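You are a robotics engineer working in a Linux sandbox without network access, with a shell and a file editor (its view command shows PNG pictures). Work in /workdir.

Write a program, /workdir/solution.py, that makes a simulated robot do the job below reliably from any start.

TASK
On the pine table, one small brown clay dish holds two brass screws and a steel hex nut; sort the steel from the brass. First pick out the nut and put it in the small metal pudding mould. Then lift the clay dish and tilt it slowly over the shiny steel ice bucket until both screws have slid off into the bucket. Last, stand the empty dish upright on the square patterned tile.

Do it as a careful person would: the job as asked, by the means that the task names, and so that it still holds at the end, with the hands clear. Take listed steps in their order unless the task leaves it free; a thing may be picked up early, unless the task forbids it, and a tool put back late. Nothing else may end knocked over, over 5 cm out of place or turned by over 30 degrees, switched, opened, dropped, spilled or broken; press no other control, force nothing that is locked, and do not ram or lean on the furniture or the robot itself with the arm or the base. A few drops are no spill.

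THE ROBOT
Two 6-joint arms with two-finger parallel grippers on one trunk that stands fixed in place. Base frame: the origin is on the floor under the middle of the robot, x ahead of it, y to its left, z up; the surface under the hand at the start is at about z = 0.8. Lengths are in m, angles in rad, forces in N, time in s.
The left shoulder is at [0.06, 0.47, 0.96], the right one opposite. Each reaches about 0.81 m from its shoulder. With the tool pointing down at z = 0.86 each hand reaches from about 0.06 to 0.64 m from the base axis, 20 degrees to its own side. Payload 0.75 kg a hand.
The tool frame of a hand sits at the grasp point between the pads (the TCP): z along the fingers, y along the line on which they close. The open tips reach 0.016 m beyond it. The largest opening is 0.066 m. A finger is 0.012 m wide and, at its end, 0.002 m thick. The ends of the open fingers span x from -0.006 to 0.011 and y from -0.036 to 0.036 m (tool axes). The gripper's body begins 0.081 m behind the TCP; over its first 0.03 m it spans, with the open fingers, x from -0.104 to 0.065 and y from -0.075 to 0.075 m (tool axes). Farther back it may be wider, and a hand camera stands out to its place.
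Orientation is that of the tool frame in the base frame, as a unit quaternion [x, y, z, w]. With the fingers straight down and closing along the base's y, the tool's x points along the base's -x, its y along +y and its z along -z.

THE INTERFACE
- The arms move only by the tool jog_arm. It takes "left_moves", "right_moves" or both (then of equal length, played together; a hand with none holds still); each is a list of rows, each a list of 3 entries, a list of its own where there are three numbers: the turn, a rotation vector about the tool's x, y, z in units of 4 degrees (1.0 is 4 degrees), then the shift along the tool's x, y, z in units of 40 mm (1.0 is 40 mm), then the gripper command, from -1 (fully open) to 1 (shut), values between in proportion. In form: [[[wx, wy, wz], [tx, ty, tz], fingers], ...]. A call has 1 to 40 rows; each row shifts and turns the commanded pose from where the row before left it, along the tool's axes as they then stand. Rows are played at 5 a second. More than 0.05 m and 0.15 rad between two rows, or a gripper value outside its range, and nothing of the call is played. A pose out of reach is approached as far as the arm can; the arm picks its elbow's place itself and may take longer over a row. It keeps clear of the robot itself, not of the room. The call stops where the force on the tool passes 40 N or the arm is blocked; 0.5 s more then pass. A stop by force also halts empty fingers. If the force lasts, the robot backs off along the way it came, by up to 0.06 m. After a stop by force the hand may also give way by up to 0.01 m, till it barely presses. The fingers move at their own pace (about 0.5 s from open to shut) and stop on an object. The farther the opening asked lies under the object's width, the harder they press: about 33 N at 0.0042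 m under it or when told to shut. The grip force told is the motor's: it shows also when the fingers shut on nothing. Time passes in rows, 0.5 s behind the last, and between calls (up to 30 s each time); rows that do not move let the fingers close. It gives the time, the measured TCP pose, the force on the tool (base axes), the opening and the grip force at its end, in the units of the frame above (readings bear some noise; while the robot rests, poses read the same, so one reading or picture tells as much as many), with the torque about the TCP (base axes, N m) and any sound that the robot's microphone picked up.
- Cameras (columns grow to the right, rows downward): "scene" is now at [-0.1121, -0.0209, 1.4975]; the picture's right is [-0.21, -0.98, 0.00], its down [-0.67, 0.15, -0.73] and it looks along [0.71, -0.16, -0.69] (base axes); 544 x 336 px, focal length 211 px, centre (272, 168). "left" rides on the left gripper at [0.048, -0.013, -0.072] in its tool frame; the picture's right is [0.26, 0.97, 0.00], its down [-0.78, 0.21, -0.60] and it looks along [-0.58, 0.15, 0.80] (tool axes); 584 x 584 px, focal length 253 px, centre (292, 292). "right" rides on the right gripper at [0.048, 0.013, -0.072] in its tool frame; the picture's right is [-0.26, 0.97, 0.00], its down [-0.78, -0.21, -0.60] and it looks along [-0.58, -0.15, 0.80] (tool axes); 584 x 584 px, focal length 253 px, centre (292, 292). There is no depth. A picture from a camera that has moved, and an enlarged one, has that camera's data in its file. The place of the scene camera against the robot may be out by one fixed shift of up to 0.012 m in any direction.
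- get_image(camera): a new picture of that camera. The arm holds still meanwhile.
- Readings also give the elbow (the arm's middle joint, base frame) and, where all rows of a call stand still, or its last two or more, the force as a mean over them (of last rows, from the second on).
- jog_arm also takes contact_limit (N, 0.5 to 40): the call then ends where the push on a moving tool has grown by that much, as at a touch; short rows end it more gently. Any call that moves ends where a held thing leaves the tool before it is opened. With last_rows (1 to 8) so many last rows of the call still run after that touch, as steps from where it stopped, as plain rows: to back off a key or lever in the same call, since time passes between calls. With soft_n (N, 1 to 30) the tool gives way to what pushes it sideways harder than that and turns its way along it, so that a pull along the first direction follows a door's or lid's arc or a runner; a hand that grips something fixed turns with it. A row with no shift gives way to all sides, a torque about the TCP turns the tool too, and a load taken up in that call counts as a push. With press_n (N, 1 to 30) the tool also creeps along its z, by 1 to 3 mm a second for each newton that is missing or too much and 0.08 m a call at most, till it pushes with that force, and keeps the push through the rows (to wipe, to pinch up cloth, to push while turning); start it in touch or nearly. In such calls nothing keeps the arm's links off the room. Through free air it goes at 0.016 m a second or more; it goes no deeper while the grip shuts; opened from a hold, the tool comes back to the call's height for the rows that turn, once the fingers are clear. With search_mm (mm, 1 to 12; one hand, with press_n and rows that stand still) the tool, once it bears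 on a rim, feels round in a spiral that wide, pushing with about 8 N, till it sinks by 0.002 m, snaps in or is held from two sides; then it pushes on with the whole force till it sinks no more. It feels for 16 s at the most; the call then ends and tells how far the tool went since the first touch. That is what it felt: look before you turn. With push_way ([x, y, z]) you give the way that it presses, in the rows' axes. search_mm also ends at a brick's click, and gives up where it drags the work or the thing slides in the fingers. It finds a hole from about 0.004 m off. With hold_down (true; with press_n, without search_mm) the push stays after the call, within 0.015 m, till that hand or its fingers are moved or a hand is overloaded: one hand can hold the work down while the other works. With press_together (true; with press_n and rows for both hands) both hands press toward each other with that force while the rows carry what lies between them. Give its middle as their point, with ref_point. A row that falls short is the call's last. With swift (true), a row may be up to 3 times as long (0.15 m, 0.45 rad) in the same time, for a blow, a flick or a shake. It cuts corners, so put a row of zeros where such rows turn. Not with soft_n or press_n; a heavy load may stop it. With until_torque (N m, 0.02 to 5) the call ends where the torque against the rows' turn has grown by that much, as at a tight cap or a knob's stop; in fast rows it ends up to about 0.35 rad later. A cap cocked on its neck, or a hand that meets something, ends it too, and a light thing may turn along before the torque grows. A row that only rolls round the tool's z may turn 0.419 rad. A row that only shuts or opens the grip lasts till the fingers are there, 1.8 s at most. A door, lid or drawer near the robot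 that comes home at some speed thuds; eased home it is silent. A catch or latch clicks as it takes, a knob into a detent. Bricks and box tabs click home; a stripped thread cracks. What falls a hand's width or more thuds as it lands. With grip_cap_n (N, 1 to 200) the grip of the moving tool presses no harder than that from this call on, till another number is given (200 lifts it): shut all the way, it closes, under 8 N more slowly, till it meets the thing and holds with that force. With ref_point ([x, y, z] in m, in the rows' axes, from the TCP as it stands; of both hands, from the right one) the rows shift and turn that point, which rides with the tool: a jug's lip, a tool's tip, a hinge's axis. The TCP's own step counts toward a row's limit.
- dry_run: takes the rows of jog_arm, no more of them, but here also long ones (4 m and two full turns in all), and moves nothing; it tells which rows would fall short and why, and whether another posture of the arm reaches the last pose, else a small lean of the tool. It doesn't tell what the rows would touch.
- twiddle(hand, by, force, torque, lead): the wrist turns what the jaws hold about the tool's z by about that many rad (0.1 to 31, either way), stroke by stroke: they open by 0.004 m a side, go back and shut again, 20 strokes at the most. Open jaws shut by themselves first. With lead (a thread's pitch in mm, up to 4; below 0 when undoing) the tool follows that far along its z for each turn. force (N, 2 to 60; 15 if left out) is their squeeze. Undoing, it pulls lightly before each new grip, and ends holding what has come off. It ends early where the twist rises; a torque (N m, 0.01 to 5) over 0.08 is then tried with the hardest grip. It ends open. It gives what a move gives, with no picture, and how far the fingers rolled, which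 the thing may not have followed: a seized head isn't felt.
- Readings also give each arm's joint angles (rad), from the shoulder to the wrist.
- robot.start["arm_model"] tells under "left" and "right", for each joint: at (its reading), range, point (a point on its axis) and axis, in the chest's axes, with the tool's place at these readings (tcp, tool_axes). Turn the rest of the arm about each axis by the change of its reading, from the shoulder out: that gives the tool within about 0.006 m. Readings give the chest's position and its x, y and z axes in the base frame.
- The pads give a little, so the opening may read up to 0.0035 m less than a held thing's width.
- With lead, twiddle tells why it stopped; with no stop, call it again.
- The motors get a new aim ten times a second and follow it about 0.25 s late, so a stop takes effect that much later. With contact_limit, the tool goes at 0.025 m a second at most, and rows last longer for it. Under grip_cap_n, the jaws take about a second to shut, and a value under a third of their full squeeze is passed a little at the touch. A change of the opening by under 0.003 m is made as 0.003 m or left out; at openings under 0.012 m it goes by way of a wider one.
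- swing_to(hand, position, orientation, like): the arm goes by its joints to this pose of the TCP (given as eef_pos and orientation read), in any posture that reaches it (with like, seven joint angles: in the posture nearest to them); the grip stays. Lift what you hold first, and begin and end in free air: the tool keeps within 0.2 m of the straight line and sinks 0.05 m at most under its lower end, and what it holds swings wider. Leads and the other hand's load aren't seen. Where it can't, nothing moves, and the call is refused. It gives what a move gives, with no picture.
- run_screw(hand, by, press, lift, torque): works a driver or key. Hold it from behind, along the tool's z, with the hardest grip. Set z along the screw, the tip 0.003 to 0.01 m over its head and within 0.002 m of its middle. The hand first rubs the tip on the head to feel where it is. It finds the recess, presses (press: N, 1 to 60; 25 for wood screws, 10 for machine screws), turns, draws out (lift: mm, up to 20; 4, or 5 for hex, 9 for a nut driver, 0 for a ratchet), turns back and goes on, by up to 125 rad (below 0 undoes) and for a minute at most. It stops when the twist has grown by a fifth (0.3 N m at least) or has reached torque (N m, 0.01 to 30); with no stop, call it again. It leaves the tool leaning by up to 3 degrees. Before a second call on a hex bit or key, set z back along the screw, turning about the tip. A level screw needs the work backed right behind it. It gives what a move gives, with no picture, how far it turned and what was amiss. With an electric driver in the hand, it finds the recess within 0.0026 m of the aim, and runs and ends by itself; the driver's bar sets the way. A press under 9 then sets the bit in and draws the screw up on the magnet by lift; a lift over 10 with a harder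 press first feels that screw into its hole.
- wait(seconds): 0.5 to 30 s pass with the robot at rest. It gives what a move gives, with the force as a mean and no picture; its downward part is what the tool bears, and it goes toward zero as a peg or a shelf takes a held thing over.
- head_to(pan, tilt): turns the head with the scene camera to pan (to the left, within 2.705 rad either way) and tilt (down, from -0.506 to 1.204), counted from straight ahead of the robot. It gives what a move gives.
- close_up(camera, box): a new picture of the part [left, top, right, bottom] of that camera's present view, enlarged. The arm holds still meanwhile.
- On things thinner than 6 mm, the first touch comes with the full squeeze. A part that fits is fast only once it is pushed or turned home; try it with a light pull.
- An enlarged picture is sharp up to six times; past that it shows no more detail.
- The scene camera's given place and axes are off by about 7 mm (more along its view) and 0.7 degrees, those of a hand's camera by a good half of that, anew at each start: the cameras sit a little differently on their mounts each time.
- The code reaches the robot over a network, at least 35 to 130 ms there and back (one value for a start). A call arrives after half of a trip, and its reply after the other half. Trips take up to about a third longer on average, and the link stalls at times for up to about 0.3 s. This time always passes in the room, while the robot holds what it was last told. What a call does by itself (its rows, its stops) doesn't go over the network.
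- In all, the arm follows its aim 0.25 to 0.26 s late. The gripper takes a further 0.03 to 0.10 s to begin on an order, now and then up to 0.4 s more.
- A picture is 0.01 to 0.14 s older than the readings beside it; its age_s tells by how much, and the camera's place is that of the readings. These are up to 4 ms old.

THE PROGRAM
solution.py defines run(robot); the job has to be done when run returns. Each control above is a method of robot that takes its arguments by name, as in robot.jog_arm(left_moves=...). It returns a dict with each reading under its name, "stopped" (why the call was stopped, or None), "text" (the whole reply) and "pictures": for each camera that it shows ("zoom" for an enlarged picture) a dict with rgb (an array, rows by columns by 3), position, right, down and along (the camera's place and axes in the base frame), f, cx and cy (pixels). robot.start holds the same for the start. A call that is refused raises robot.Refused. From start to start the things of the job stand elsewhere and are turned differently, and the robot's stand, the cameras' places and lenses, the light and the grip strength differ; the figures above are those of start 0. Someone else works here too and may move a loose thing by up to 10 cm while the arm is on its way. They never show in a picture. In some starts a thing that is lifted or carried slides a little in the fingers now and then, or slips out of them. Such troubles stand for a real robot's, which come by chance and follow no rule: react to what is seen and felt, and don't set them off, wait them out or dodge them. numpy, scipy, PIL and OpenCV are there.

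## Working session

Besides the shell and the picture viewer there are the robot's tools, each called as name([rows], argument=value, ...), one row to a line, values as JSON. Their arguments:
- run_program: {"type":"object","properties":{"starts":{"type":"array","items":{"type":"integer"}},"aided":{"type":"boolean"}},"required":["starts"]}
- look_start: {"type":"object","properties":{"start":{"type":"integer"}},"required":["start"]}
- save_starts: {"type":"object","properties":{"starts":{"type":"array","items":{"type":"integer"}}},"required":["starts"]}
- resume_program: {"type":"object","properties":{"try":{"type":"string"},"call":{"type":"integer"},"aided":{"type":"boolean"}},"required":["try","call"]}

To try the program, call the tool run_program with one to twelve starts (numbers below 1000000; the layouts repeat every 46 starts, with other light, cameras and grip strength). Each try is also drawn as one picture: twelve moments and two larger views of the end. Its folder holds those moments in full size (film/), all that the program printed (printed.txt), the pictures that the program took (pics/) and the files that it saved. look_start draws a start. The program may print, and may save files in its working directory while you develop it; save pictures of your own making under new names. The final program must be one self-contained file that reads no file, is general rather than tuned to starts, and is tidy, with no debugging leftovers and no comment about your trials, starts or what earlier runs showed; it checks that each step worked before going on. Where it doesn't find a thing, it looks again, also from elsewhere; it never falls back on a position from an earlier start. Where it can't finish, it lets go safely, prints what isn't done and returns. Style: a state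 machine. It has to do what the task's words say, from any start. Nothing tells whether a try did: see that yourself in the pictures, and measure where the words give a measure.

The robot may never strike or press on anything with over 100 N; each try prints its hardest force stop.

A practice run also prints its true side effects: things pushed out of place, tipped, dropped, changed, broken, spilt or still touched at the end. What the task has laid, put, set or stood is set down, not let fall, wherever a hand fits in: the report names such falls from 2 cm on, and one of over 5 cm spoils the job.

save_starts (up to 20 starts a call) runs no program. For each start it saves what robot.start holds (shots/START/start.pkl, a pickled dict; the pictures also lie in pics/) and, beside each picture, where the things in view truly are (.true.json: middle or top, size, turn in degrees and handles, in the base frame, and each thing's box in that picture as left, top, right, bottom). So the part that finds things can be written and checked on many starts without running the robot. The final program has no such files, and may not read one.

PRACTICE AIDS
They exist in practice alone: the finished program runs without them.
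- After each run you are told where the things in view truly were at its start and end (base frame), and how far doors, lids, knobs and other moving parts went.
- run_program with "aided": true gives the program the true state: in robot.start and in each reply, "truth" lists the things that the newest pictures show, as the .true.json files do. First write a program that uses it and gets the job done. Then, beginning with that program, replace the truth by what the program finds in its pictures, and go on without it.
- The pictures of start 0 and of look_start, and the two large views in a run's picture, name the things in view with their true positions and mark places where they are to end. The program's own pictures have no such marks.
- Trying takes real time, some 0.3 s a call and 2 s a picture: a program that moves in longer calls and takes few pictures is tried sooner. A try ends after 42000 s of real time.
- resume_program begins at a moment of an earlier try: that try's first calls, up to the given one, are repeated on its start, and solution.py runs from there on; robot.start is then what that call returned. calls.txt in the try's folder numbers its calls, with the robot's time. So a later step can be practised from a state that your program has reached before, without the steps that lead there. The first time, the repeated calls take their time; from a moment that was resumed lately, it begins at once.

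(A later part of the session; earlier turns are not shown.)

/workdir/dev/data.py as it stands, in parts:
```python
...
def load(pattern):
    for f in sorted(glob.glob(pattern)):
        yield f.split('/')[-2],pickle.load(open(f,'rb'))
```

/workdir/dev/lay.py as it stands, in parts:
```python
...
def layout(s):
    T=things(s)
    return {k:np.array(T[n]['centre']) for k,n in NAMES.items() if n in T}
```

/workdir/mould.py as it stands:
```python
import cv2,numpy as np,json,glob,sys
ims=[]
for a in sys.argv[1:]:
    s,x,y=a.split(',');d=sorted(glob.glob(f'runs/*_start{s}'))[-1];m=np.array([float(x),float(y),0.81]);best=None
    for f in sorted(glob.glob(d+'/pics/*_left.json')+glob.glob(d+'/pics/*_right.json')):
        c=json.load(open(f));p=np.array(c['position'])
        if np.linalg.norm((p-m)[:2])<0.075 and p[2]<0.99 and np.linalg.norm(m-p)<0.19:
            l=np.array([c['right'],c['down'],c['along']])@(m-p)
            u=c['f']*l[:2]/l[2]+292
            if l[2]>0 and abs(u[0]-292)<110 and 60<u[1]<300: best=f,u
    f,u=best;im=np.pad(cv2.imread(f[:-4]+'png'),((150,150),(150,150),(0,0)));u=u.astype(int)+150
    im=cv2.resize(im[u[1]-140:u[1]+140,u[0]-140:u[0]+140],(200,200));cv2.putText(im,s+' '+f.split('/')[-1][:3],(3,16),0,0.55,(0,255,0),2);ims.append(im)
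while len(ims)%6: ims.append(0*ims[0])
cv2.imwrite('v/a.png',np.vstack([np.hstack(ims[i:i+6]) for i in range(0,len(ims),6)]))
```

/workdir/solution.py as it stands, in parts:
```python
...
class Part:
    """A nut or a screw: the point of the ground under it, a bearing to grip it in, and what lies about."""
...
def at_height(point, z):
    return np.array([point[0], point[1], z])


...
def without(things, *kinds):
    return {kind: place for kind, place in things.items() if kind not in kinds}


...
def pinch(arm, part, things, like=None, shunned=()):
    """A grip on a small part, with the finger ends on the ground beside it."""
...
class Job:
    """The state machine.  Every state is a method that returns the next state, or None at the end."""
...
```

```bash
cd /workdir && cat src/30_arm.py; sed -n 285,345p src/60_job.py; ls -t runs | head -15; cat story.py; cat build.sh fb.sh; ls dev
```

```text
# ---------------------------------------------------------------- moving an arm

class Setback(Exception):
    """A step did not work out."""


class Link:
    """The robot's controls, with the newest readings kept at hand."""

    def __init__(self, robot):
        self.robot, self.reading, self.gains = robot, robot.start, {}

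    def call(self, control, **arguments):
        try:
            reply = getattr(self.robot, control)(**arguments)
        except self.robot.Refused as refusal:
            raise Setback(f"{control} was refused: {refusal}") from refusal
        if "left_eef_pos" in reply:
            self.reading = reply
        return reply

    def picture(self, camera, box=None):
        """A new picture, whole or enlarged, with the gains that balanced the first one from that camera."""
        if box:
            picture = self.call("close_up", camera=camera, box=box)["pictures"]["zoom"]
        else:
            picture = self.call("get_image", camera=camera)["pictures"][camera]
        if camera not in self.gains:
            self.gains[camera] = balance(picture["rgb"], FINGER_TINT if camera in SIDES else TRUNK_TINT)
        return {**picture, "gains": self.gains[camera]}


class Arm:
    """One arm, with what has been learned about its errors.

    Friction holds the joints back, so every aim is led by a learned amount.  The hand truly leans
    otherwise than it reads (lean), and it finds things a little off the scene camera's places (offset).
    """

    def __init__(self, link, side):
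        self.link, self.side = link, side
        self.lean, self.offset, self.camera_error = np.eye(3), None, None
        self.load, self.hold = None, None
        camera, (tip, axes) = link.reading["pictures"][side], self.read_pose
        self.eye = (camera["position"] - tip) @ axes  # where its camera sits, in tool axes
        self.grip, self.aim = -1.0, self.read_pose
        self.way, self.learned = np.zeros(6), {1: np.zeros(6), -1: np.zeros(6)}

    @property
    def q(self):
        mirror = -1 if self.side == "left" else 1
        angles = np.array(self.link.reading[self.side + "_joint angles"])
        return angles[[0, 1, 3, 4, 5, 6]] * [mirror, 1, 1, mirror, 1, mirror]

    @property
    def read_pose(self):
        axes = Rotation.from_quat(self.link.reading[self.side + "_orientation"]).as_matrix()
        return np.array(self.link.reading[self.side + "_eef_pos"]) + axes @ TCP_TO_TIP, axes

    @property
    def pose(self):
        tip, axes = self.read_pose
        return tip, self.lean.T @ axes

    @property
    def gap(self):
        return self.link.reading[self.side + "_finger_gap"]

    @property
    def dish_hold(self):
        return self.hold if self.load == "dish" else None

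    def joints(self, pose):
        return joints_for(self.side, pose[0], self.lean @ pose[1])

    def pose_at(self, q):
        tip, axes = forward(self.side, q)
        return tip, self.lean.T @ axes

    def lead(self, q):
        rising = np.array([0.002, 0.006, 0.004, 0.003, 0.004, 0.002]) + self.learned[1]
        falling = self.learned[-1] - [0.003, 0.017 + 0.026 * max(q[1], 0), 0.008, 0.003, 0.004, 0.002]
        return np.where(self.way > 0, rising, np.where(self.way < 0, falling, 0.0))

    def rows_to(self, pose):
        """The rows of jog_arm that take the aim to this pose."""
        rows = []
        for tip, axes in blend(self.aim, pose, 0.045, 0.14):
            shift = self.aim[1].T @ (tip - self.aim[0] - (axes - self.aim[1]) @ TCP_TO_TIP)
            rows.append([(turn_of(self.aim[1].T @ axes) / np.radians(4)).tolist(), (shift / 0.04).tolist(), self.grip])
            self.aim = tip, axes
        return rows

    def play(self, rows, rests=1):
        """Plays the rows and rests a moment; False where a force stopped them."""
        rows = rows + [[[0.0] * 3, [0.0] * 3, self.grip]] * rests
        for first in range(0, len(rows), 40):
            stopped = self.link.call("jog_arm", **{self.side + "_moves": rows[first:first + 40]})["stopped"]
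            if stopped:
                self.aim, self.way = self.read_pose, np.zeros(6)
            if self.load and self.gap < HELD_GAPS[self.load][0]:
                raise Setback(f"the {self.load} slipped from the fingers")
            if stopped and "blocked" in stopped:
                raise Setback(f"the {self.side} arm is blocked")
            if stopped:
                return False
        return True

    def drive(self, goals, learn=True):
        """Takes the joints through these angles, one row each."""
        expected, driven, rows = self.q, np.zeros(6, bool), []
        held = joints_for(self.side, *self.aim)[0]
        for goal in goals:
            step = goal - expected
            moving = (np.abs(step) > 0.002) | (step * self.way > 0.0003)
            self.way = np.where(moving, np.sign(step), self.way)
            expected = np.where(moving, goal, expected)
            driven |= moving
            rows += self.rows_to(forward(self.side, np.where(driven, expected + self.lead(expected), held)))
        if not self.play(rows):
            return False
        if learn:
            miss = np.clip(expected - self.q, -0.012, 0.012) * driven
            for way in (1, -1):
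                self.learned[way] = np.clip(self.learned[way] + miss * np.where(self.way == way, 0.7, 0.3), -0.02, 0.02)
        return True

    def follow(self, path, learn=True):
        """Drives along a path.  Friction alone can trip the force stop, so a stop is tried again."""
        for _ in range(4):
            if self.drive(path, learn):
                return
            path = path[np.argmin(length(path - self.q)):]
            path = np.vstack([self.q + (path[0] - self.q) * np.array([[0.33], [0.67]]), path])
        raise Setback(f"the {self.side} arm is blocked")

    def glide(self, pose, step=0.008, learn=True):
        """Goes straight to a pose near by."""
        self.follow(np.array([self.joints(stage)[0] for stage in blend(self.pose, pose, step, 0.06)]), learn)

    def settle(self, pose, within):
        """Trims the tip's place in free air, sparing the shoulder, whose friction is by far the greatest."""
        for _ in range(4):
            miss = pose[0] - self.pose[0]
            if length(miss * [1, 1, 0.5]) < within:
                return
            q = self.q
            tip, axes = self.pose_at(q)
            tips, turned = self.pose_at(q + 1e-4 * np.eye(6))
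            slopes = np.vstack([(tips - tip).T, 0.03 * turn_of(turned @ axes.T).T]) / 1e-4
            wanted = np.r_[miss, 0.03 * turn_of(pose[1] @ axes.T)]
            if length(miss) < 0.006:
                slopes[:, 1] = 0
            self.drive([q + np.linalg.solve(slopes.T @ slopes + 1e-4 * np.eye(6), slopes.T @ wanted)])

    def touch_down(self, pose):
        """Sinks through the pose in short steps till the ground stops the hand, then stops pressing."""
        for depth in np.arange(-0.007, 0.024, 0.005):
            height = self.pose[0][2]
            self.follow(self.joints(lifted(pose, -depth))[0][None], learn=False)
            if depth > -0.005 and height - self.pose[0][2] < 0.002:
                break
        self.way = np.zeros(6)
        self.play(self.rows_to(forward(self.side, self.q - [0, 0.004, 0, 0, 0, 0])))

    def set_gap(self, gap):
        self.grip = float(np.clip(1 - 2 * gap / FULL_GAP, -1, 1))
        self.play([], rests=4)
        return view

    def set_down(self, place, pose):
        """Brings the load to a place, lowers it till the ground bears it, lets go and draws the hand clear."""
        arm = self.arm
        from_place = pose[0] - place - self.offset(arm)
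        self.travel(arm, withdrawn(arm, pose, 0.04 * UP))
        self.confirm(*self.world(arm))
        if arm.load == "dish":
            self.sight_load()
        pose = place + self.offset(arm) + from_place, pose[1]
        arm.glide(lifted(pose, 0.012), 0.005)
        arm.settle(lifted(pose, 0.012), 0.003)
        arm.touch_down(pose)
        self.release(0.02 if arm.load == "dish" else NUT_GAP)

    def release(self, gap):
        arm = self.arm
        arm.load = arm.hold = None
        arm.set_gap(gap)
        arm.glide(withdrawn(arm, arm.pose, 0.03 * UP - 0.025 * arm.pose[1][:, 2]), 0.006)

    def let_go_inside(self, pose):
        """Opens a little and shuts again: that shows that the part is gone, and keeps the fingers off the walls."""
        arm = self.arm
        kind, hold = arm.load, arm.hold
        for rise in (0.004, 0.008, 0.012):
            arm.load = arm.hold = None
            arm.set_gap(arm.gap + 0.006)
            arm.set_gap(0)
            if arm.gap < HELD_GAPS[kind][0]:
                return
            arm.load, arm.hold = kind, hold
            arm.glide(lifted(pose, rise), learn=False)
        raise Setback(f"the {kind} does not come free")

    # ------------------------------------------------------------ weighing a hand-over

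    def ways_on(self):
        """For each arm its holds on the cargo, and what it costs to reach the goal with each."""
        return {arm: goal_costs(arm, self.goal, without(self.world(arm), self.cargo)) for arm in self.arms}

    def spot_costs(self, arm, holds, spots):
        """For each spot and hold, how awkward it is for the arm to have the cargo stand there."""
        things = without(self.world(arm), self.cargo)
        return np.array([stand_costs(arm, holds, spot + self.offset(arm), things)[0].min(-1) for spot in spots])

    def bare_spots(self):
        """Spots of the table that have room for the cargo, and how cramped each is."""
        radius = SHAPES["dish"].reach if self.cargo == "dish" else 0.02
        spots, cramped = free_spots(without(self.things, self.cargo), radius, self.front())
        bare = bareness(self.wide, spots, radius + 0.01, {"dish": self.things["dish"]})
        return spots, np.where(bare > 0.7, cramped, np.inf)

    def relay_spots(self, ways):
        """Bare spots, each with the cost of taking the cargo up there and bringing it to its goal."""
        spots, cramped = self.bare_spots()
        taking = np.full(len(spots), np.inf)
        for arm, (holds, costs) in ways.items():
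            best = np.argsort(costs)[:min(np.isfinite(costs).sum(), 9)]
            if len(best):
055_start2032
055_start2052
055_start2060
055_start2056
055_start2040
055_start2048
055_start2036
055_start2044
055_start2068
055_start2064
055_start2024
055_start2028
054_start1071
054_start1006
054_start1002
import sys,glob,itertools
for s in sys.argv[1:]:
    d=sorted(glob.glob(f'runs/*_start{s}'))[-1]
    k=[{'jog_arm':'j','close_up':'z','get_image':'G','head_to':'h'}[l.split()[3]] for l in open(d+'/calls.txt')]
    print(s,''.join((lambda n:a+(str(n) if n>1 else ''))(len(list(g))) for a,g in itertools.groupby(k)))
#!/bin/sh
cd /workdir
if [ "$1" = final ]; then cat src/*.py | grep -v '^ *view.note = ' > solution.py; else cat src/*.py dev/debug.py > solution.py; fi
cd /tmp && python -c "import sys;sys.path.insert(0,'/workdir');import solution" && wc -l /workdir/solution.py
#!/bin/sh
cd /workdir; ./build.sh >/dev/null; echo "FAULT='$*'.split()" >> solution.py; cat dev/faults.py >> solution.py; cd /tmp && python -c "import sys;sys.path.insert(0,'/workdir');import solution"
base.py
data.py
debug.py
defects.py
e1.py
e2.py
e3.py
e4.py
e5.py
e6.py
e7.py
ed.py
faults.py
kin.py
lay.py
ld.py
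resume.py
rp.py
spill.py
vis0.py
```

```bash
cd /workdir && ls runs/055_start2052 runs/055_start2052/pics | head -120; cat runs/055_start2052/printed.txt; cat dev/spill.py; cat dev/faults.py; cat dev/resume.py; cat dev/debug.py; cat dev/lay.py
```

```text
runs/055_start2052:
calls.txt
film
film.png
pics
printed.txt
solution.py

runs/055_start2052/pics:
000_left.json
000_left.png
000_right.json
000_right.png
000_scene.json
000_scene.png
002_left.json
002_left.png
004_right.json
004_right.png
007_scene.json
007_scene.png
008_zoom.json
008_zoom.png
009_zoom.json
009_zoom.png
010_zoom.json
010_zoom.png
011_zoom.json
011_zoom.png
012_zoom.json
012_zoom.png
013_zoom.json
013_zoom.png
014_zoom.json
014_zoom.png
015_zoom.json
015_zoom.png
016_zoom.json
016_zoom.png
017_zoom.json
017_zoom.png
018_zoom.json
018_zoom.png
022_zoom.json
022_zoom.png
023_zoom.json
023_zoom.png
024_zoom.json
024_zoom.png
026_zoom.json
026_zoom.png
027_left.json
027_left.png
030_left.json
030_left.png
039_zoom.json
039_zoom.png
040_zoom.json
040_zoom.png
041_zoom.json
041_zoom.png
042_zoom.json
042_zoom.png
043_left.json
043_left.png
047_left.json
047_left.png
055_left.json
055_left.png
057_zoom.json
057_zoom.png
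058_zoom.json
058_zoom.png
059_zoom.json
059_zoom.png
060_zoom.json
060_zoom.png
061_zoom.json
061_zoom.png
062_zoom.json
062_zoom.png
066_zoom.json
066_zoom.png
067_zoom.json
067_zoom.png
069_zoom.json
069_zoom.png
070_zoom.json
070_zoom.png
071_left.json
071_left.png
073_left.json
073_left.png
078_left.json
078_left.png
083_left.json
083_left.png
086_left.json
086_left.png
087_left.json
087_left.png
090_zoom.json
090_zoom.png
091_zoom.json
091_zoom.png
092_zoom.json
092_zoom.png
093_zoom.json
093_zoom.png
106_zoom.json
106_zoom.png
107_zoom.json
107_zoom.png
108_zoom.json
108_zoom.png
109_zoom.json
109_zoom.png
110_zoom.json
110_zoom.png
111_zoom.json
Setback: the dish slipped from the fingers
Setback: the screw or the dish is out of reach
Setback: the screw or the dish is out of reach
Setback: the screw or the dish is out of reach
Not done: the screws are not both in the bucket

def spill(j):
    j.survey();j.nut_sorted=True;j.choose_dish_grip();j.pick_dish();arm=j.arm
    spots,c=free_spots(without(j.things,'dish'),0.09,0.36);c=c+np.abs(spots[:,1]-0.15*np.sign(SHOULDER[arm.side][1]))*10
    fake=spots[np.argmin(c)]-0.075*UP;plan=pour(arm,arm.hold,{'bucket':fake+0.03*UP});P('spill at',fake,plan.cost)
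    j.travel(arm,plan.pose)
    for a,b,s in ((0,120,5),(120,0,-8)): arm.follow(arm.joints(pour_poses(arm,arm.hold,fake+0.03*UP,*plan.details,degrees(a,b,s)))[0])
    spot=j.things['dish'];ch=best_pose(arm,*stand_costs(arm,arm.hold,spot+arm.offset,j.world(arm)));j.set_down(spot,ch.pose)
    j.step_aside(arm);j.nut_sorted=False;return fake
def run(robot):
    j=_J['j']=Job(robot)
    try:
        fake=spill(j);_J['s']='spill'
        j.find_things()
        _J['s']='tiles'
        for y in (-0.4,-0.13,0.13,0.4): j.scene_view(np.array([[x,y+d,0.8] for x in (0.28,0.7) for d in (-0.15,0.15)]))
        j.scene_view(at_height(fake,0.8)+ring(0.12,0))
        _J['s']='hand'
        for z in (1.05,0.95):
            j.travel(j.arm,(at_height(fake,z)-[0.03,0,0],pitched(0.0,0.0)));j.hand_view(j.arm)
        P(_tr(j.link.last))
    finally: _pk.dump(_DATA,open('log.pkl','wb'))

# ---- injected faults (development only)
_F={'done':set()}
def _once(k):
    if k not in FAULT or k in _F['done']: return False
    _F['done'].add(k);P('  ** FAULT',k);return True
_ps=Job.pour_screws
def pour_screws(j):
    arm=j.arm
    if _once('miss'):
        spots,c=free_spots(without(j.things,'dish'),0.085,j.front());w=without(j.world(arm),'dish')
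        best=None
        for i in np.argsort(c+level(spots-j.things['bucket'])*5)[:40]:
            SHAPES['real']=SHAPES['bucket'];fake=spots[i]+arm.offset-0.06*UP;plan=pour(arm,arm.hold,{**w,'bucket':fake,'real':w['bucket']});SHAPES.pop('real')
            if np.isfinite(plan.cost): best=plan;break
        if best is None: return _ps(j)
        P('   fake',fake,plan.cost);j.travel(arm,plan.pose)
        for a,b,s in ((0,120,4),(120,0,-8)): arm.follow(arm.joints(pour_poses(arm,arm.hold,fake,*plan.details,degrees(a,b,s)))[0])
        j.pours+=1;j.poured=True;j.counts_due=2;j.hand_overs=0;return j.choose_way
    for k,t in (('drop0',0),('drop40',40),('drop70',70)):
        if _once(k):
            j.travel(arm,j.plan.pose,0.005)
            if t: arm.follow(arm.joints(pour_poses(arm,arm.hold,j.world(arm)['bucket'],*j.plan.details,degrees(0,t,2.5)))[0])
            arm.set_gap(0.02);arm.set_gap(0)
    if _once('quit'):
        j.travel(arm,j.plan.pose,0.005);j.setbacks+=['x']*20;raise Setback('quit')
    return _ps(j)
Job.pour_screws=pour_screws
_pp=Job.put_part
def put_part(j):
    arm=j.arm
    if _once('nutdrop'):
        spots,c=free_spots(j.things,0.04,j.front());s=spots[np.argmin(c+level(spots-j.things['mould'])*8+j.spot_costs(arm,arm.hold,spots))]
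        j.travel(arm,lifted(best_pose(arm,*stand_costs(arm,arm.hold,s+arm.offset,j.world(arm))).pose,0.07));arm.set_gap(0.03);arm.set_gap(0)
    if _once('nutin'):
        j.travel(arm,lifted(j.plan.pose,0.05),0.003);arm.set_gap(0.03);arm.set_gap(0)
    if _once('quitnut'):
        j.setbacks+=['x']*20;raise Setback('quit')
    return _pp(j)
Job.put_part=put_part
_sd=Job.stand_dish
def stand_dish(j):
    if _once('offtile'):
        d=np.array([0.016,0.018,0]);j.set_down(on_tile(j.things)+d,(j.plan.pose[0]+d,j.plan.pose[1]));return j.survey
    return _sd(j)
Job.stand_dish=stand_dish
_fn=find_nut
def find_nut(v,*a):
    if v.tip is None and _once('blind'): return None
    return _fn(v,*a)
_se=Job.search
def search(j,kind,g):
    if kind=='mould' and _once('nomould'): return False
    return _se(j,kind,g)
Job.search=search
_fs=Job.find_strays
def find_strays(j):
    r=_fs(j)
    return [] if 'hidden' in FAULT and j.counts_due>0 and j.pours==1 else r
Job.find_strays=find_strays
_rg=rim_grip
def rim_grip(arm,things,litter,onward,like=None):
    r=_rg(arm,things,litter,onward,like)
    if like is not None and _once('shallow'): r.pose=(r.pose[0]+0.013*(UP+np.tan(WALL_LEAN)*heading(bearing(r.pose[0]-things['dish']))),r.pose[1])
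    return r

_run0=run
class _R:
    def __init__(s,robot):
        s.r=robot;r=robot.wait(seconds=0.5)
        s.start=dict(r,pictures={k:robot.get_image(camera=k)['pictures'][k] for k in SIDES})
    def __getattr__(s,n): return getattr(s.r,n)
def run(robot): _run0(_R(robot))


# ================= debug hooks
import pickle as _pk, functools as _ft, traceback as _tb
np.set_printoptions(precision=3,suppress=True,linewidth=200)
SHOOT=False
_LOG=open('log.txt','w');_DATA=[];_J={}
def P(*a): print(*a,file=_LOG,flush=True)
_SH={'small clay dish':'D','flan mould':'M','ice bucket':'B','tile coaster':'T','hex nut':'N','brass screw':'S'}
def _tr(r): return ' '.join('%s(%.3f,%.3f,%.3f t%d)'%(_SH[t['name']],*t['centre'],t['tilt']) for t in r.get('truth',[]) if t['name'] in _SH)
_call=Link.call
def _c(self,control,**kw):
    r=_call(self,control,**kw);self.n=getattr(self,'n',0)+1
    if r.get('stopped'): P('    STOP',self.n,r['stopped'][:110])
    h=[l for l in r['text'].split('\n') if l.startswith('heard')]
    if h: P('    ',self.n,h)
    if r.get('pictures'):
        j=_J['j'];self.last=r
        _DATA.append(dict(n=self.n,state=_J.get('s'),cam=kw.get('camera'),rd={k:v for k,v in self.reading.items() if k not in('pictures','truth')},r=r,things=dict(j.things),
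            arms={a.side:dict(lean=a.lean,offset=a.offset,err=a.camera_error,load=a.load,hold=a.hold) for a in j.arms}))
    return r
Link.call=_c
def _wrap(cls,name,after=None,before=None):
    f=getattr(cls,name)
    @_ft.wraps(f)
    def g(self,*a,**k):
        if before: before(self,*a,**k)
        try: r=f(self,*a,**k)
        except Setback as e:
            if not getattr(e,'told',0): P('  !! SETBACK in',name,':',e);e.told=1
            raise
        if after: after(self,r,*a,**k)
        return r
    setattr(cls,name,g)
def _enter(n):
    def b(j):
        _J['s']=n;P('%s #%d t=%.0f'%(n.upper(),getattr(j.link,'n',0),j.link.reading['clock']),j.arm.side if j.arm else '')
    return b
_deg=lambda R:np.degrees(turn_of(R)).round(1)
_mm=lambda v:(np.asarray(v)*1000).round(1)
def _plan(j,r): P('  plan',r.__name__,j.arm.side,'cost %.1f'%j.plan.cost,'tilt %.0f'%np.degrees(np.arccos(-j.plan.pose[1][2,2])),'stretch %.3f'%j.arm.joints(j.plan.pose)[1])
for n in ['survey','seek_nut','choose_pinch','pick_part','choose_way','hand_over','put_part','choose_dish_grip','pick_dish','pour_screws','stand_dish','count_screws','seek_screw','recover','give_up']+[n for n in globals().get('_MORE',[])]:
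    if hasattr(Job,n): _wrap(Job,n,before=_enter(n),after=_plan if n.startswith('choose') else None)
_wrap(Job,'find_things',lambda j,r:P('  seen',{k:v[:2].round(3).tolist() for k,v in j.things.items()},'\n  true',_tr(j.link.last)))
_wrap(Job,'sight',lambda j,r,kind,*a:P('  sight#%d'%j.link.n,kind,'off',_mm(j.arm.offset),'lean',_deg(j.arm.lean)[:2],np.round(r.note,2)))
_wrap(Job,'look_for',lambda j,r,kind,c,rad:P('  look#%d'%j.link.n,kind,None if r[1] is None else _mm(r[1]-c)[:2]) if rad>0.1 and (r[1] is None or length(r[1]-c)>0.004) else 0)
def _fw(name,fmt):
    f=globals()[name]
    def g(*a,**k):
        r=f(*a,**k);t=fmt(r,*a,**k)
        if t: P('   ',name,t)
        return r
    globals()[name]=g
_fw('find_brass',lambda r,*a:'%d'%len(r) if len(r) and _J['j'].pours else None)
_fw('resemblance',lambda r,v,e,kind,p:'%s %.2f %d'%(kind,r,v.note[0]))
_fw('holds_nut',lambda r,v,m:'%s %d %.2f'%(r,*v.note))
_fw('stands_on_tile',lambda r,v,f,t:'%s %d %s'%(r,v.note,_mm(t['dish']-t['tile'])))
_fw('find_nut',lambda r,v,g,*a:'%s %s'%(None if r is None else (_mm(r.place-g),round(np.degrees(r.across))),np.round(v.note,2)))
_lp=loose_parts
def loose_parts(v,c,b,l,*a):
    v.note=[];r=_lp(v,c,b,l,*a)
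    if v.note: P('    loose#%d'%_J['j'].link.n,v.note,'->',[(p.kind,p.place[:2].round(3).tolist()) for p in r])
    return r
_wrap(Job,'sight_load',lambda j,r:P('  load#%d'%j.link.n,'off',_mm(j.arm.offset),'was',_mm(_J['o']),_tr(j.link.last)),lambda j:_J.update(o=j.arm.offset))
def _pre(a,g):
    if g==0: a.link.call('get_image',camera=a.side);P('  pre#%d'%a.link.n,_tr(a.link.last))
def _post(a,r,g):
    if g==0: a.link.call('get_image',camera=a.side);P('  post#%d'%a.link.n,_tr(a.link.last))
if SHOOT: _wrap(Arm,'set_gap',_post,_pre)
_wrap(Job,'check_hold',lambda j,r:P('  hold#%d'%j.link.n,'poured',j.poured,_mm(j.arm.hold[0]),'up in tool',j.arm.hold[1][2].round(2),'gap',j.arm.gap,_tr(j.link.last)))
_wrap(Arm,'set_gap',lambda a,r,g:P('  gap#%d %.3f -> %.4f'%(a.link.n,g,a.gap),a.link.reading[a.side+'_grasp_force'],'tip',a.pose[0].round(4)))
def _gl(a,r,pose,step=0.008,learn=True):
    if not learn: P('  glide#%d miss'%a.link.n,_mm(a.pose[0]-pose[0]),'F',a.link.reading[a.side+'_wrist_force'])
_wrap(Arm,'glide',_gl)
def run(robot):
    j=_J['j']=Job(robot)
    try: j.run()
    except Exception: P(_tb.format_exc());raise
    finally:
        P('END t=%.0f'%j.link.reading['clock'],j.nut_sorted,j.poured,j.dish_stood,j.setbacks)
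        _pk.dump(_DATA,open('log.pkl','wb'))
_fw('screws_in',lambda r,v,b:'%s %s'%(r,v.note[2]))
import json,numpy as np
NAMES={'dish':'small clay dish','mould':'flan mould','bucket':'ice bucket','tile':'tile coaster','nut':'hex nut'}
def things(s):
    T={}
    for c in ['scene','left','right']:
        for t in json.load(open(f'/workdir/shots/{s}/pics/000_{c}.true.json'))['things']: T[t['name']+('' if t['name'] in NAMES.values() else str(t['centre']))]=t
    return T
def layout(s):
    T=things(s)
    return {k:np.array(T[n]['centre']) for k,n in NAMES.items() if n in T}
```

```bash
cd /workdir && cat > t61.py <<'EOF'
import sys,pickle,numpy as np
sys.path.insert(0,'dev')
import lay
import solution as S
from solution import *
class R:
    start=pickle.load(open('shots/28/start.pkl','rb'))
j=Job(R)
L=lay.layout(28);print(L)
things={k:at_height(v,0.8) for k,v in L.items() if k!='nut'}
for t in lay.things(28).values(): print(t['name'],t['centre'])
for p in ([0.625,0.058],[0.646,0.096]):
    for a in range(0,180,20):
        part=Part('screw',np.array([*p,0.8]),np.radians(a))
        print(p,a,[round(float(pinch(arm,part,without(things,'dish')).cost),1) for arm in j.arms],[round(float(pinch(arm,part,{}).cost),1) for arm in j.arms])
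EOF
python t61.py; python story.py 2052; grep -c . runs/055_start2052/calls.txt
```

```text
{'dish': array([0.52 , 0.02 , 0.817]), 'mould': array([0.34 , 0.215, 0.824]), 'bucket': array([0.56 , 0.19 , 0.859]), 'tile': array([ 0.535, -0.141,  0.804]), 'nut': array([0.531, 0.02 , 0.81 ])}
hex nut [0.531, 0.02, 0.81]
flan mould [0.34, 0.215, 0.824]
small clay dish [0.52, 0.02, 0.817]
ice bucket [0.56, 0.19, 0.859]
brass screw [0.519, 0.0, 0.81]
tile coaster [0.535, -0.141, 0.804]
[0.625, 0.058] 0 [inf, inf] [6.4, inf]
[0.625, 0.058] 20 [inf, inf] [4.4, inf]
[0.625, 0.058] 40 [inf, inf] [3.6, inf]
[0.625, 0.058] 60 [inf, inf] [3.5, inf]
[0.625, 0.058] 80 [inf, inf] [4.0, inf]
[0.625, 0.058] 100 [inf, inf] [5.5, inf]
[0.625, 0.058] 120 [inf, inf] [8.1, inf]
[0.625, 0.058] 140 [inf, inf] [11.8, inf]
[0.625, 0.058] 160 [inf, inf] [9.3, inf]
[0.646, 0.096] 0 [inf, inf] [6.3, inf]
[0.646, 0.096] 20 [inf, inf] [4.3, inf]
[0.646, 0.096] 40 [inf, inf] [3.4, inf]
[0.646, 0.096] 60 [inf, inf] [3.3, inf]
[0.646, 0.096] 80 [inf, inf] [3.6, inf]
[0.646, 0.096] 100 [inf, inf] [4.7, inf]
[0.646, 0.096] 120 [inf, inf] [7.1, inf]
[0.646, 0.096] 140 [inf, inf] [10.5, inf]
[0.646, 0.096] 160 [inf, inf] [9.4, inf]
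2052 jGjGhGz11j2z4Gj2Gj6z4Gj2Gj5Gjz6j2z4GjGj3Gj3GjG2jz4j9z6j2z4GjGj3Gj3Gj5z11jz11jz11j2z4Gj2Gj3Gj3GjGzjzj3G2jz4j7z11j2Gjz11j2GjGjGj2GjGj2z11j2z4GjGjGj3Gjz4j8z13j
284
```

View /workdir/runs/055_start2052/film.png

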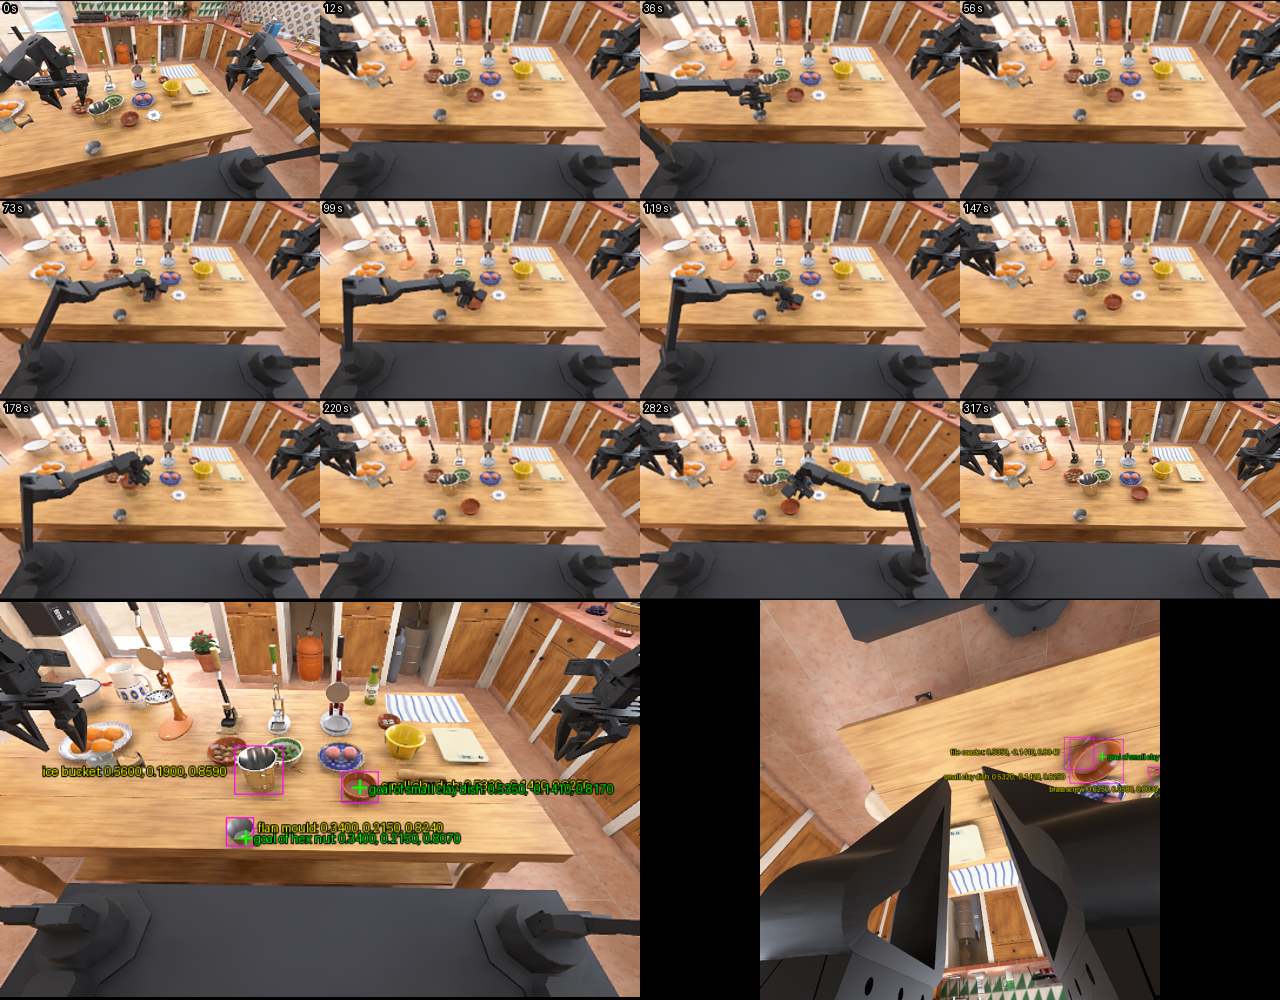

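run_program(starts=[2025,2026,2027,2029,2030,2031,2033,2034,2035,2037,2038,2039])

```text
start 2025: the program ran to its end; ended at 202 s after 173 calls; force stops 0; side effects: none; picture: runs/056_start2025/film.png
truly, at the start (base frame, m): flan mould middle [0.37, 0.162, 0.824], turned 179.0 degrees; small clay dish middle [0.576, 0.01, 0.817], turned 90.0 degrees; ice bucket middle [0.604, 0.222, 0.859], turned -2.0 degrees; brass screw middle [0.568, 0.033, 0.81], turned 89.0 degrees; tile coaster middle [0.517, -0.137, 0.804], turned 55.0 degrees
truly, at the end (base frame, m): hex nut middle [0.368, 0.167, 0.808], turned 36.0 degrees; flan mould middle [0.37, 0.162, 0.824], turned 179.0 degrees; small clay dish middle [0.527, -0.137, 0.825], turned 82.0 degrees; ice bucket middle [0.604, 0.222, 0.859], turned -2.0 degrees; brass screw middle [0.613, 0.24, 0.807], turned 102.0 degrees; brass screw middle [0.628, 0.206, 0.808], turned -123.0 degrees; tile coaster middle [0.517, -0.137, 0.804], turned 55.0 degrees
truly, parts that move: olive pitter lever turns from 0 (shut) to 80 (open) degrees: -0 at the start, -0 to -0 on the way, -0 at the end; burger press lever turns from 0 (shut) to 80 (open) degrees: -0 at the start, -0 to -0 on the way, -0 at the end; almond cracker lever turns from 0 (shut) to 80 (open) degrees: -0 at the start, -0 to -0 on the way, -0 at the end

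start 2026: the program ran to its end; ended at 214 s after 199 calls; force stops 0; side effects: none; picture: runs/056_start2026/film.png
truly, at the start (base frame, m): hex nut middle [0.531, -0.077, 0.81], turned 93.0 degrees; flan mould middle [0.38, 0.095, 0.824], turned -55.0 degrees; small clay dish middle [0.52, -0.077, 0.817], turned 90.0 degrees; ice bucket middle [0.56, 0.093, 0.859], turned 90.0 degrees; brass screw middle [0.512, -0.054, 0.81], turned 89.0 degrees; brass screw middle [0.519, -0.097, 0.81], turned 96.0 degrees; tile coaster middle [0.492, -0.223, 0.804], turned -91.0 degrees
truly, at the end (base frame, m): hex nut middle [0.385, 0.107, 0.808], turned 124.0 degrees; flan mould middle [0.38, 0.096, 0.824], turned -55.0 degrees; small clay dish middle [0.487, -0.217, 0.825], turned -1.0 degrees; ice bucket middle [0.56, 0.093, 0.859], turned 90.0 degrees; brass screw middle [0.559, 0.062, 0.807], turned -1.0 degrees; brass screw middle [0.573, 0.097, 0.808], turned 175.0 degrees; tile coaster middle [0.492, -0.223, 0.804], turned -91.0 degrees

start 2027: the program ran to its end; ended at 179 s after 159 calls; force stops 0; side effects: none; picture: runs/056_start2027/film.png
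truly, at the start (base frame, m): hex nut middle [0.47, 0.06, 0.81], turned 93.0 degrees; flan mould middle [0.352, 0.351, 0.824], turned -121.0 degrees; small clay dish middle [0.459, 0.06, 0.817], turned 90.0 degrees; ice bucket middle [0.499, 0.23, 0.859], turned 90.0 degrees; brass screw middle [0.451, 0.083, 0.81], turned 89.0 degrees; tile coaster middle [0.418, -0.206, 0.804], turned -166.0 degrees
truly, at the end (base frame, m): hex nut middle [0.358, 0.353, 0.808], turned 90.0 degrees; flan mould middle [0.352, 0.351, 0.824], turned -121.0 degrees; small clay dish middle [0.421, -0.204, 0.825], turned -36.0 degrees; ice bucket middle [0.499, 0.23, 0.859], turned 90.0 degrees; brass screw middle [0.513, 0.257, 0.824], turned 39.0 degrees; brass screw middle [0.493, 0.218, 0.807], turned -1.0 degrees; tile coaster middle [0.418, -0.206, 0.804], turned -166.0 degrees

start 2029: the program ran to its end; ended at 184 s after 165 calls; force stops 0; side effects: none; picture: runs/056_start2029/film.png
truly, at the start (base frame, m): flan mould middle [0.34, 0.225, 0.824], turned -163.0 degrees; small clay dish middle [0.52, 0.086, 0.817], turned 90.0 degrees; ice bucket middle [0.567, 0.37, 0.859], turned 88.0 degrees; tile coaster middle [0.455, -0.113, 0.804], turned -45.0 degrees
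truly, at the end (base frame, m): hex nut middle [0.341, 0.226, 0.808], turned 42.0 degrees; flan mould middle [0.34, 0.225, 0.824], turned -163.0 degrees; small clay dish middle [0.451, -0.118, 0.825], turned -11.0 degrees; ice bucket middle [0.567, 0.37, 0.859], turned 87.0 degrees; brass screw middle [0.569, 0.353, 0.808], turned 148.0 degrees; brass screw middle [0.583, 0.367, 0.807], turned -50.0 degrees; tile coaster middle [0.455, -0.113, 0.804], turned -45.0 degrees
truly, parts that move: almond cracker lever turns from 0 (shut) to 80 (open) degrees: -0 at the start, -0 to -0 on the way, -0 at the end; citrus press lever turns from 0 (shut) to 80 (open) degrees: -0 at the start, -0 to -0 on the way, -0 at the end

start 2030: the program ran to its end; ended at 229 s after 199 calls; force stops 0; side effects: none; picture: runs/056_start2030/film.png
truly, at the start (base frame, m): hex nut middle [0.477, -0.09, 0.81], turned 93.0 degrees; flan mould middle [0.342, 0.111, 0.824], turned -113.0 degrees; small clay dish middle [0.466, -0.09, 0.817], turned 90.0 degrees; ice bucket middle [0.506, 0.08, 0.859], turned 90.0 degrees; brass screw middle [0.458, -0.067, 0.81], turned 89.0 degrees; brass screw middle [0.465, -0.11, 0.81], turned 96.0 degrees; tile coaster middle [0.444, -0.215, 0.804], turned 177.0 degrees
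truly, at the end (base frame, m): hex nut middle [0.346, 0.122, 0.808], turned 125.0 degrees; flan mould middle [0.342, 0.111, 0.824], turned -113.0 degrees; small clay dish middle [0.45, -0.211, 0.825], turned -5.0 degrees; ice bucket middle [0.518, 0.165, 0.859], turned 88.0 degrees; brass screw middle [0.539, 0.149, 0.808], turned 57.0 degrees; brass screw middle [0.513, 0.181, 0.807], turned 98.0 degrees; tile coaster middle [0.444, -0.215, 0.804], turned 177.0 degrees
truly, parts that move: almond cracker lever turns from 0 (shut) to 80 (open) degrees: -0 at the start, -0 to -0 on the way, -0 at the end
Setback: the dish slipped from the fingers

start 2031: the program ran to its end; ended at 246 s after 231 calls; force stops 0; side effects: none; picture: runs/056_start2031/film.png
truly, at the start (base frame, m): hex nut middle [0.531, -0.036, 0.81], turned 93.0 degrees; flan mould middle [0.342, 0.244, 0.824], turned -40.0 degrees; small clay dish middle [0.52, -0.037, 0.817], turned 90.0 degrees; ice bucket middle [0.56, 0.133, 0.859], turned 90.0 degrees; brass screw middle [0.512, -0.014, 0.81], turned 89.0 degrees; brass screw middle [0.519, -0.057, 0.81], turned 96.0 degrees; tile coaster middle [0.486, -0.309, 0.804], turned 108.0 degrees
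truly, at the end (base frame, m): hex nut middle [0.341, 0.24, 0.808], turned 26.0 degrees; flan mould middle [0.342, 0.244, 0.824], turned -40.0 degrees; small clay dish middle [0.48, -0.305, 0.825], turned -29.0 degrees; ice bucket middle [0.56, 0.133, 0.859], turned 90.0 degrees; brass screw middle [0.576, 0.118, 0.807], turned -91.0 degrees; brass screw middle [0.579, 0.15, 0.808], turned 139.0 degrees; tile coaster middle [0.486, -0.309, 0.804], turned 108.0 degrees
Setback: the dish is not where it was

start 2033: the program ran to its end; ended at 194 s after 168 calls; force stops 0; side effects: none; picture: runs/056_start2033/film.png
truly, at the start (base frame, m): hex nut middle [0.531, 0.017, 0.81], turned 93.0 degrees; flan mould middle [0.4, 0.151, 0.824], turned -81.0 degrees; small clay dish middle [0.52, 0.016, 0.817], turned 90.0 degrees; ice bucket middle [0.559, 0.204, 0.859], turned 82.0 degrees; brass screw middle [0.512, 0.039, 0.81], turned 89.0 degrees; brass screw middle [0.519, -0.004, 0.81], turned 96.0 degrees; tile coaster middle [0.524, -0.172, 0.804], turned 7.0 degrees
truly, at the end (base frame, m): flan mould middle [0.4, 0.151, 0.824], turned -81.0 degrees; small clay dish middle [0.517, -0.17, 0.825], turned 45.0 degrees; ice bucket middle [0.559, 0.204, 0.859], turned 82.0 degrees; brass screw middle [0.55, 0.197, 0.807], turned 166.0 degrees; brass screw middle [0.572, 0.205, 0.807], turned 110.0 degrees; tile coaster middle [0.524, -0.172, 0.804], turned 7.0 degrees
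truly, parts that move: almond cracker lever turns from 0 (shut) to 80 (open) degrees: -0 at the start, -0 to -0 on the way, -0 at the end

start 2034: the program ran to its end; ended at 142 s after 125 calls; force stops 0; side effects: none; picture: runs/056_start2034/film.png
truly, at the start (base frame, m): hex nut middle [0.531, 0.104, 0.81], turned 93.0 degrees; flan mould middle [0.385, 0.245, 0.824], turned -110.0 degrees; small clay dish middle [0.52, 0.104, 0.817], turned 90.0 degrees; ice bucket middle [0.556, 0.319, 0.859], turned -82.0 degrees; brass screw middle [0.512, 0.127, 0.81], turned 89.0 degrees; brass screw middle [0.519, 0.084, 0.81], turned 96.0 degrees; tile coaster middle [0.455, -0.023, 0.804], turned -99.0 degrees
truly, at the end (base frame, m): hex nut middle [0.386, 0.249, 0.808], turned -2.0 degrees; flan mould middle [0.385, 0.245, 0.824], turned -110.0 degrees; small clay dish middle [0.458, -0.023, 0.825], turned 69.0 degrees; ice bucket middle [0.556, 0.319, 0.859], turned -82.0 degrees; brass screw middle [0.538, 0.314, 0.807], turned 142.0 degrees; brass screw middle [0.567, 0.336, 0.808], turned 161.0 degrees; tile coaster middle [0.455, -0.023, 0.804], turned -99.0 degrees
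truly, parts that move: almond cracker lever turns from 0 (shut) to 80 (open) degrees: -0 at the start, -0 to -0 on the way, -0 at the end

start 2035: the program ran to its end; ended at 134 s after 123 calls; force stops 0; side effects: none; picture: runs/056_start2035/film.png
truly, at the start (base frame, m): flan mould middle [0.406, 0.221, 0.824], turned 177.0 degrees; small clay dish middle [0.52, 0.088, 0.817], turned 90.0 degrees; ice bucket middle [0.56, 0.258, 0.859], turned 90.0 degrees; tile coaster middle [0.428, -0.061, 0.804], turned -162.0 degrees
truly, at the end (base frame, m): flan mould middle [0.406, 0.223, 0.824], turned 176.0 degrees; small clay dish middle [0.43, -0.061, 0.825], turned 65.0 degrees; ice bucket middle [0.56, 0.258, 0.859], turned 90.0 degrees; brass screw middle [0.559, 0.267, 0.807], turned -170.0 degrees; brass screw middle [0.555, 0.237, 0.808], turned 108.0 degrees; tile coaster middle [0.428, -0.061, 0.804], turned -162.0 degrees
truly, parts that move: almond cracker lever turns from 0 (shut) to 80 (open) degrees: -0 at the start, -0 to -0 on the way, -0 at the end

start 2037: the program ran to its end; ended at 285 s after 245 calls; force stops 0; side effects: none; picture: runs/056_start2037/film.png
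truly, at the start (base frame, m): hex nut middle [0.581, -0.016, 0.81], turned 93.0 degrees; flan mould middle [0.449, 0.003, 0.824], turned -93.0 degrees; small clay dish middle [0.57, -0.017, 0.817], turned 90.0 degrees; ice bucket middle [0.61, 0.153, 0.859], turned 90.0 degrees; brass screw middle [0.562, 0.006, 0.81], turned 89.0 degrees; brass screw middle [0.569, -0.037, 0.81], turned 96.0 degrees; tile coaster middle [0.459, -0.197, 0.804], turned 172.0 degrees
truly, at the end (base frame, m): hex nut middle [0.453, 0.009, 0.808], turned 113.0 degrees; flan mould middle [0.448, 0.003, 0.824], turned -93.0 degrees; small clay dish middle [0.462, -0.196, 0.825], turned -28.0 degrees; ice bucket middle [0.61, 0.153, 0.859], turned 90.0 degrees; brass screw middle [0.613, 0.132, 0.807], turned -9.0 degrees; brass screw middle [0.599, 0.159, 0.808], turned 84.0 degrees; tile coaster middle [0.459, -0.197, 0.804], turned 172.0 degrees
truly, parts that move: olive pitter lever turns from 0 (shut) to 80 (open) degrees: -0 at the start, -0 to -0 on the way, -0 at the end; almond cracker lever turns from 0 (shut) to 80 (open) degrees: -0 at the start, -0 to -0 on the way, -0 at the end

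start 2038: the program ran to its end; ended at 310 s after 273 calls; force stops 0; side effects: none; picture: runs/056_start2038/film.png
truly, at the start (base frame, m): hex nut middle [0.455, -0.09, 0.81], turned 93.0 degrees; flan mould middle [0.369, 0.045, 0.824], turned -174.0 degrees; small clay dish middle [0.444, -0.09, 0.817], turned 90.0 degrees; ice bucket middle [0.484, 0.08, 0.859], turned 90.0 degrees; brass screw middle [0.436, -0.067, 0.81], turned 89.0 degrees; brass screw middle [0.443, -0.11, 0.81], turned 96.0 degrees; tile coaster middle [0.398, -0.297, 0.804], turned 127.0 degrees
truly, at the end (base frame, m): hex nut middle [0.377, 0.054, 0.808], turned 105.0 degrees; flan mould middle [0.369, 0.045, 0.824], turned -173.0 degrees; small clay dish middle [0.395, -0.295, 0.825], turned 19.0 degrees; ice bucket middle [0.443, 0.134, 0.859], turned 87.0 degrees; brass screw middle [0.439, 0.116, 0.808], turned 111.0 degrees; brass screw middle [0.46, 0.14, 0.808], turned -151.0 degrees; tile coaster middle [0.398, -0.297, 0.804], turned 127.0 degrees
Setback: the bucket is not where it was

start 2039: the program ran to its end; ended at 243 s after 226 calls; force stops 0; side effects: none; picture: runs/056_start2039/film.png
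truly, at the start (base frame, m): hex nut middle [0.531, -0.078, 0.81], turned 93.0 degrees; flan mould middle [0.371, 0.12, 0.824], turned -116.0 degrees; small clay dish middle [0.52, -0.078, 0.817], turned 90.0 degrees; ice bucket middle [0.56, 0.092, 0.859], turned 90.0 degrees; brass screw middle [0.512, -0.055, 0.81], turned 89.0 degrees; brass screw middle [0.519, -0.098, 0.81], turned 96.0 degrees; tile coaster middle [0.487, -0.26, 0.804], turned -105.0 degrees
truly, at the end (base frame, m): flan mould middle [0.371, 0.119, 0.824], turned -115.0 degrees; small clay dish middle [0.487, -0.257, 0.825], turned -17.0 degrees; ice bucket middle [0.56, 0.092, 0.859], turned 90.0 degrees; brass screw middle [0.554, 0.093, 0.807], turned -28.0 degrees; brass screw middle [0.568, 0.115, 0.807], turned -176.0 degrees; tile coaster middle [0.487, -0.26, 0.804], turned -105.0 degrees
truly, parts that move: olive pitter lever turns from 0 (shut) to 80 (open) degrees: -0 at the start, -0 to -0 on the way, -0 at the end; almond cracker lever turns from 0 (shut) to 80 (open) degrees: -0 at the start, -0 to -0 on the way, -0 at the end
Setback: the right camera does not find the dish standing
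Setback: the dish slipped from the fingers
```

```bash
cd /workdir && python mould.py 2033,0.4,0.151 2035,0.406,0.223 2039,0.371,0.119 && python story.py 2030 2039 2038 2027
```

```text
2030 jGjGhGz11j2z4Gj3Gj7z4GjGj7Gjz6j2z4GjGjGj3Gj5z11j2z4Gj2Gj2Gj3GjGzjzj3G2jz4j8z11j2Gjz11j2z4Gj2Gj3Gj3Gjz4j9z13
2039 jGjGhGz11j2z4Gj3Gj9z4Gj2Gj7Gjz6j2z4GjGj2Gj3GjGzjzj3G2jz4j9z11j2Gjz11j2z4Gj2Gj2z11j2z4GjGj4Gj7z11j2z4Gj2Gj3Gj3Gjz4j9z13
2038 jGjGhGz11j2z4Gj2Gj8z4Gj2Gj5Gjz6j2z3j2z11j2z4GjGjGj3GjG2jz4j9z11j2z4GjGjGj3GjG2j2Gzjzj3G2jz4j9z11j2Gjz11j2z4Gj2Gj2Gj3Gjz4j11z13j2z4GjGjGj3Gjz4j8z13
2027 jGjGhGz11j2z4Gj3Gj6z4GjGj5Gjz6j2z4GjGj2Gj3GjGzjzj3G2jz4j8z11j2Gjz11j2z4GjGjGj3Gjz4j7z13
```

View /workdir/v/a.png

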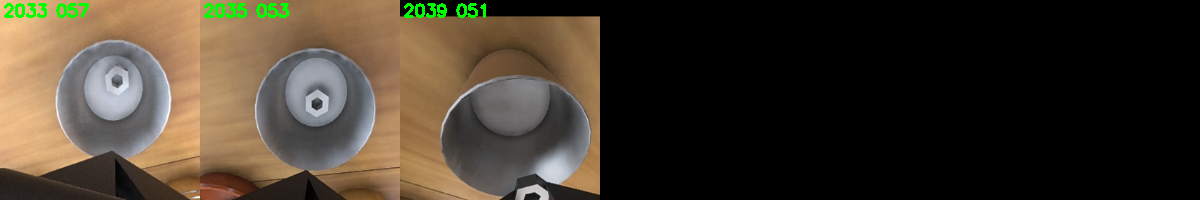

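```bash
cd /workdir && cat mould.py; ls runs/056_start2039/pics | grep -E '^0(5|6)' 
```

```text
import cv2,numpy as np,json,glob,sys
ims=[]
for a in sys.argv[1:]:
    s,x,y=a.split(',');d=sorted(glob.glob(f'runs/*_start{s}'))[-1];m=np.array([float(x),float(y),0.81]);best=None
    for f in sorted(glob.glob(d+'/pics/*_left.json')+glob.glob(d+'/pics/*_right.json')):
        c=json.load(open(f));p=np.array(c['position'])
        if np.linalg.norm((p-m)[:2])<0.075 and p[2]<0.99 and np.linalg.norm(m-p)<0.19:
            l=np.array([c['right'],c['down'],c['along']])@(m-p)
            u=c['f']*l[:2]/l[2]+292
            if l[2]>0 and abs(u[0]-292)<110 and 60<u[1]<300: best=f,u
    f,u=best;im=np.pad(cv2.imread(f[:-4]+'png'),((150,150),(150,150),(0,0)));u=u.astype(int)+150
    im=cv2.resize(im[u[1]-140:u[1]+140,u[0]-140:u[0]+140],(200,200));cv2.putText(im,s+' '+f.split('/')[-1][:3],(3,16),0,0.55,(0,255,0),2);ims.append(im)
while len(ims)%6: ims.append(0*ims[0])
cv2.imwrite('v/a.png',np.vstack([np.hstack(ims[i:i+6]) for i in range(0,len(ims),6)]))
051_right.json
051_right.png
061_right.json
061_right.png
064_zoom.json
064_zoom.png
065_zoom.json
065_zoom.png
066_zoom.json
066_zoom.png
067_zoom.json
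067_zoom.png
068_zoom.json
068_zoom.png
069_zoom.json
069_zoom.png
```

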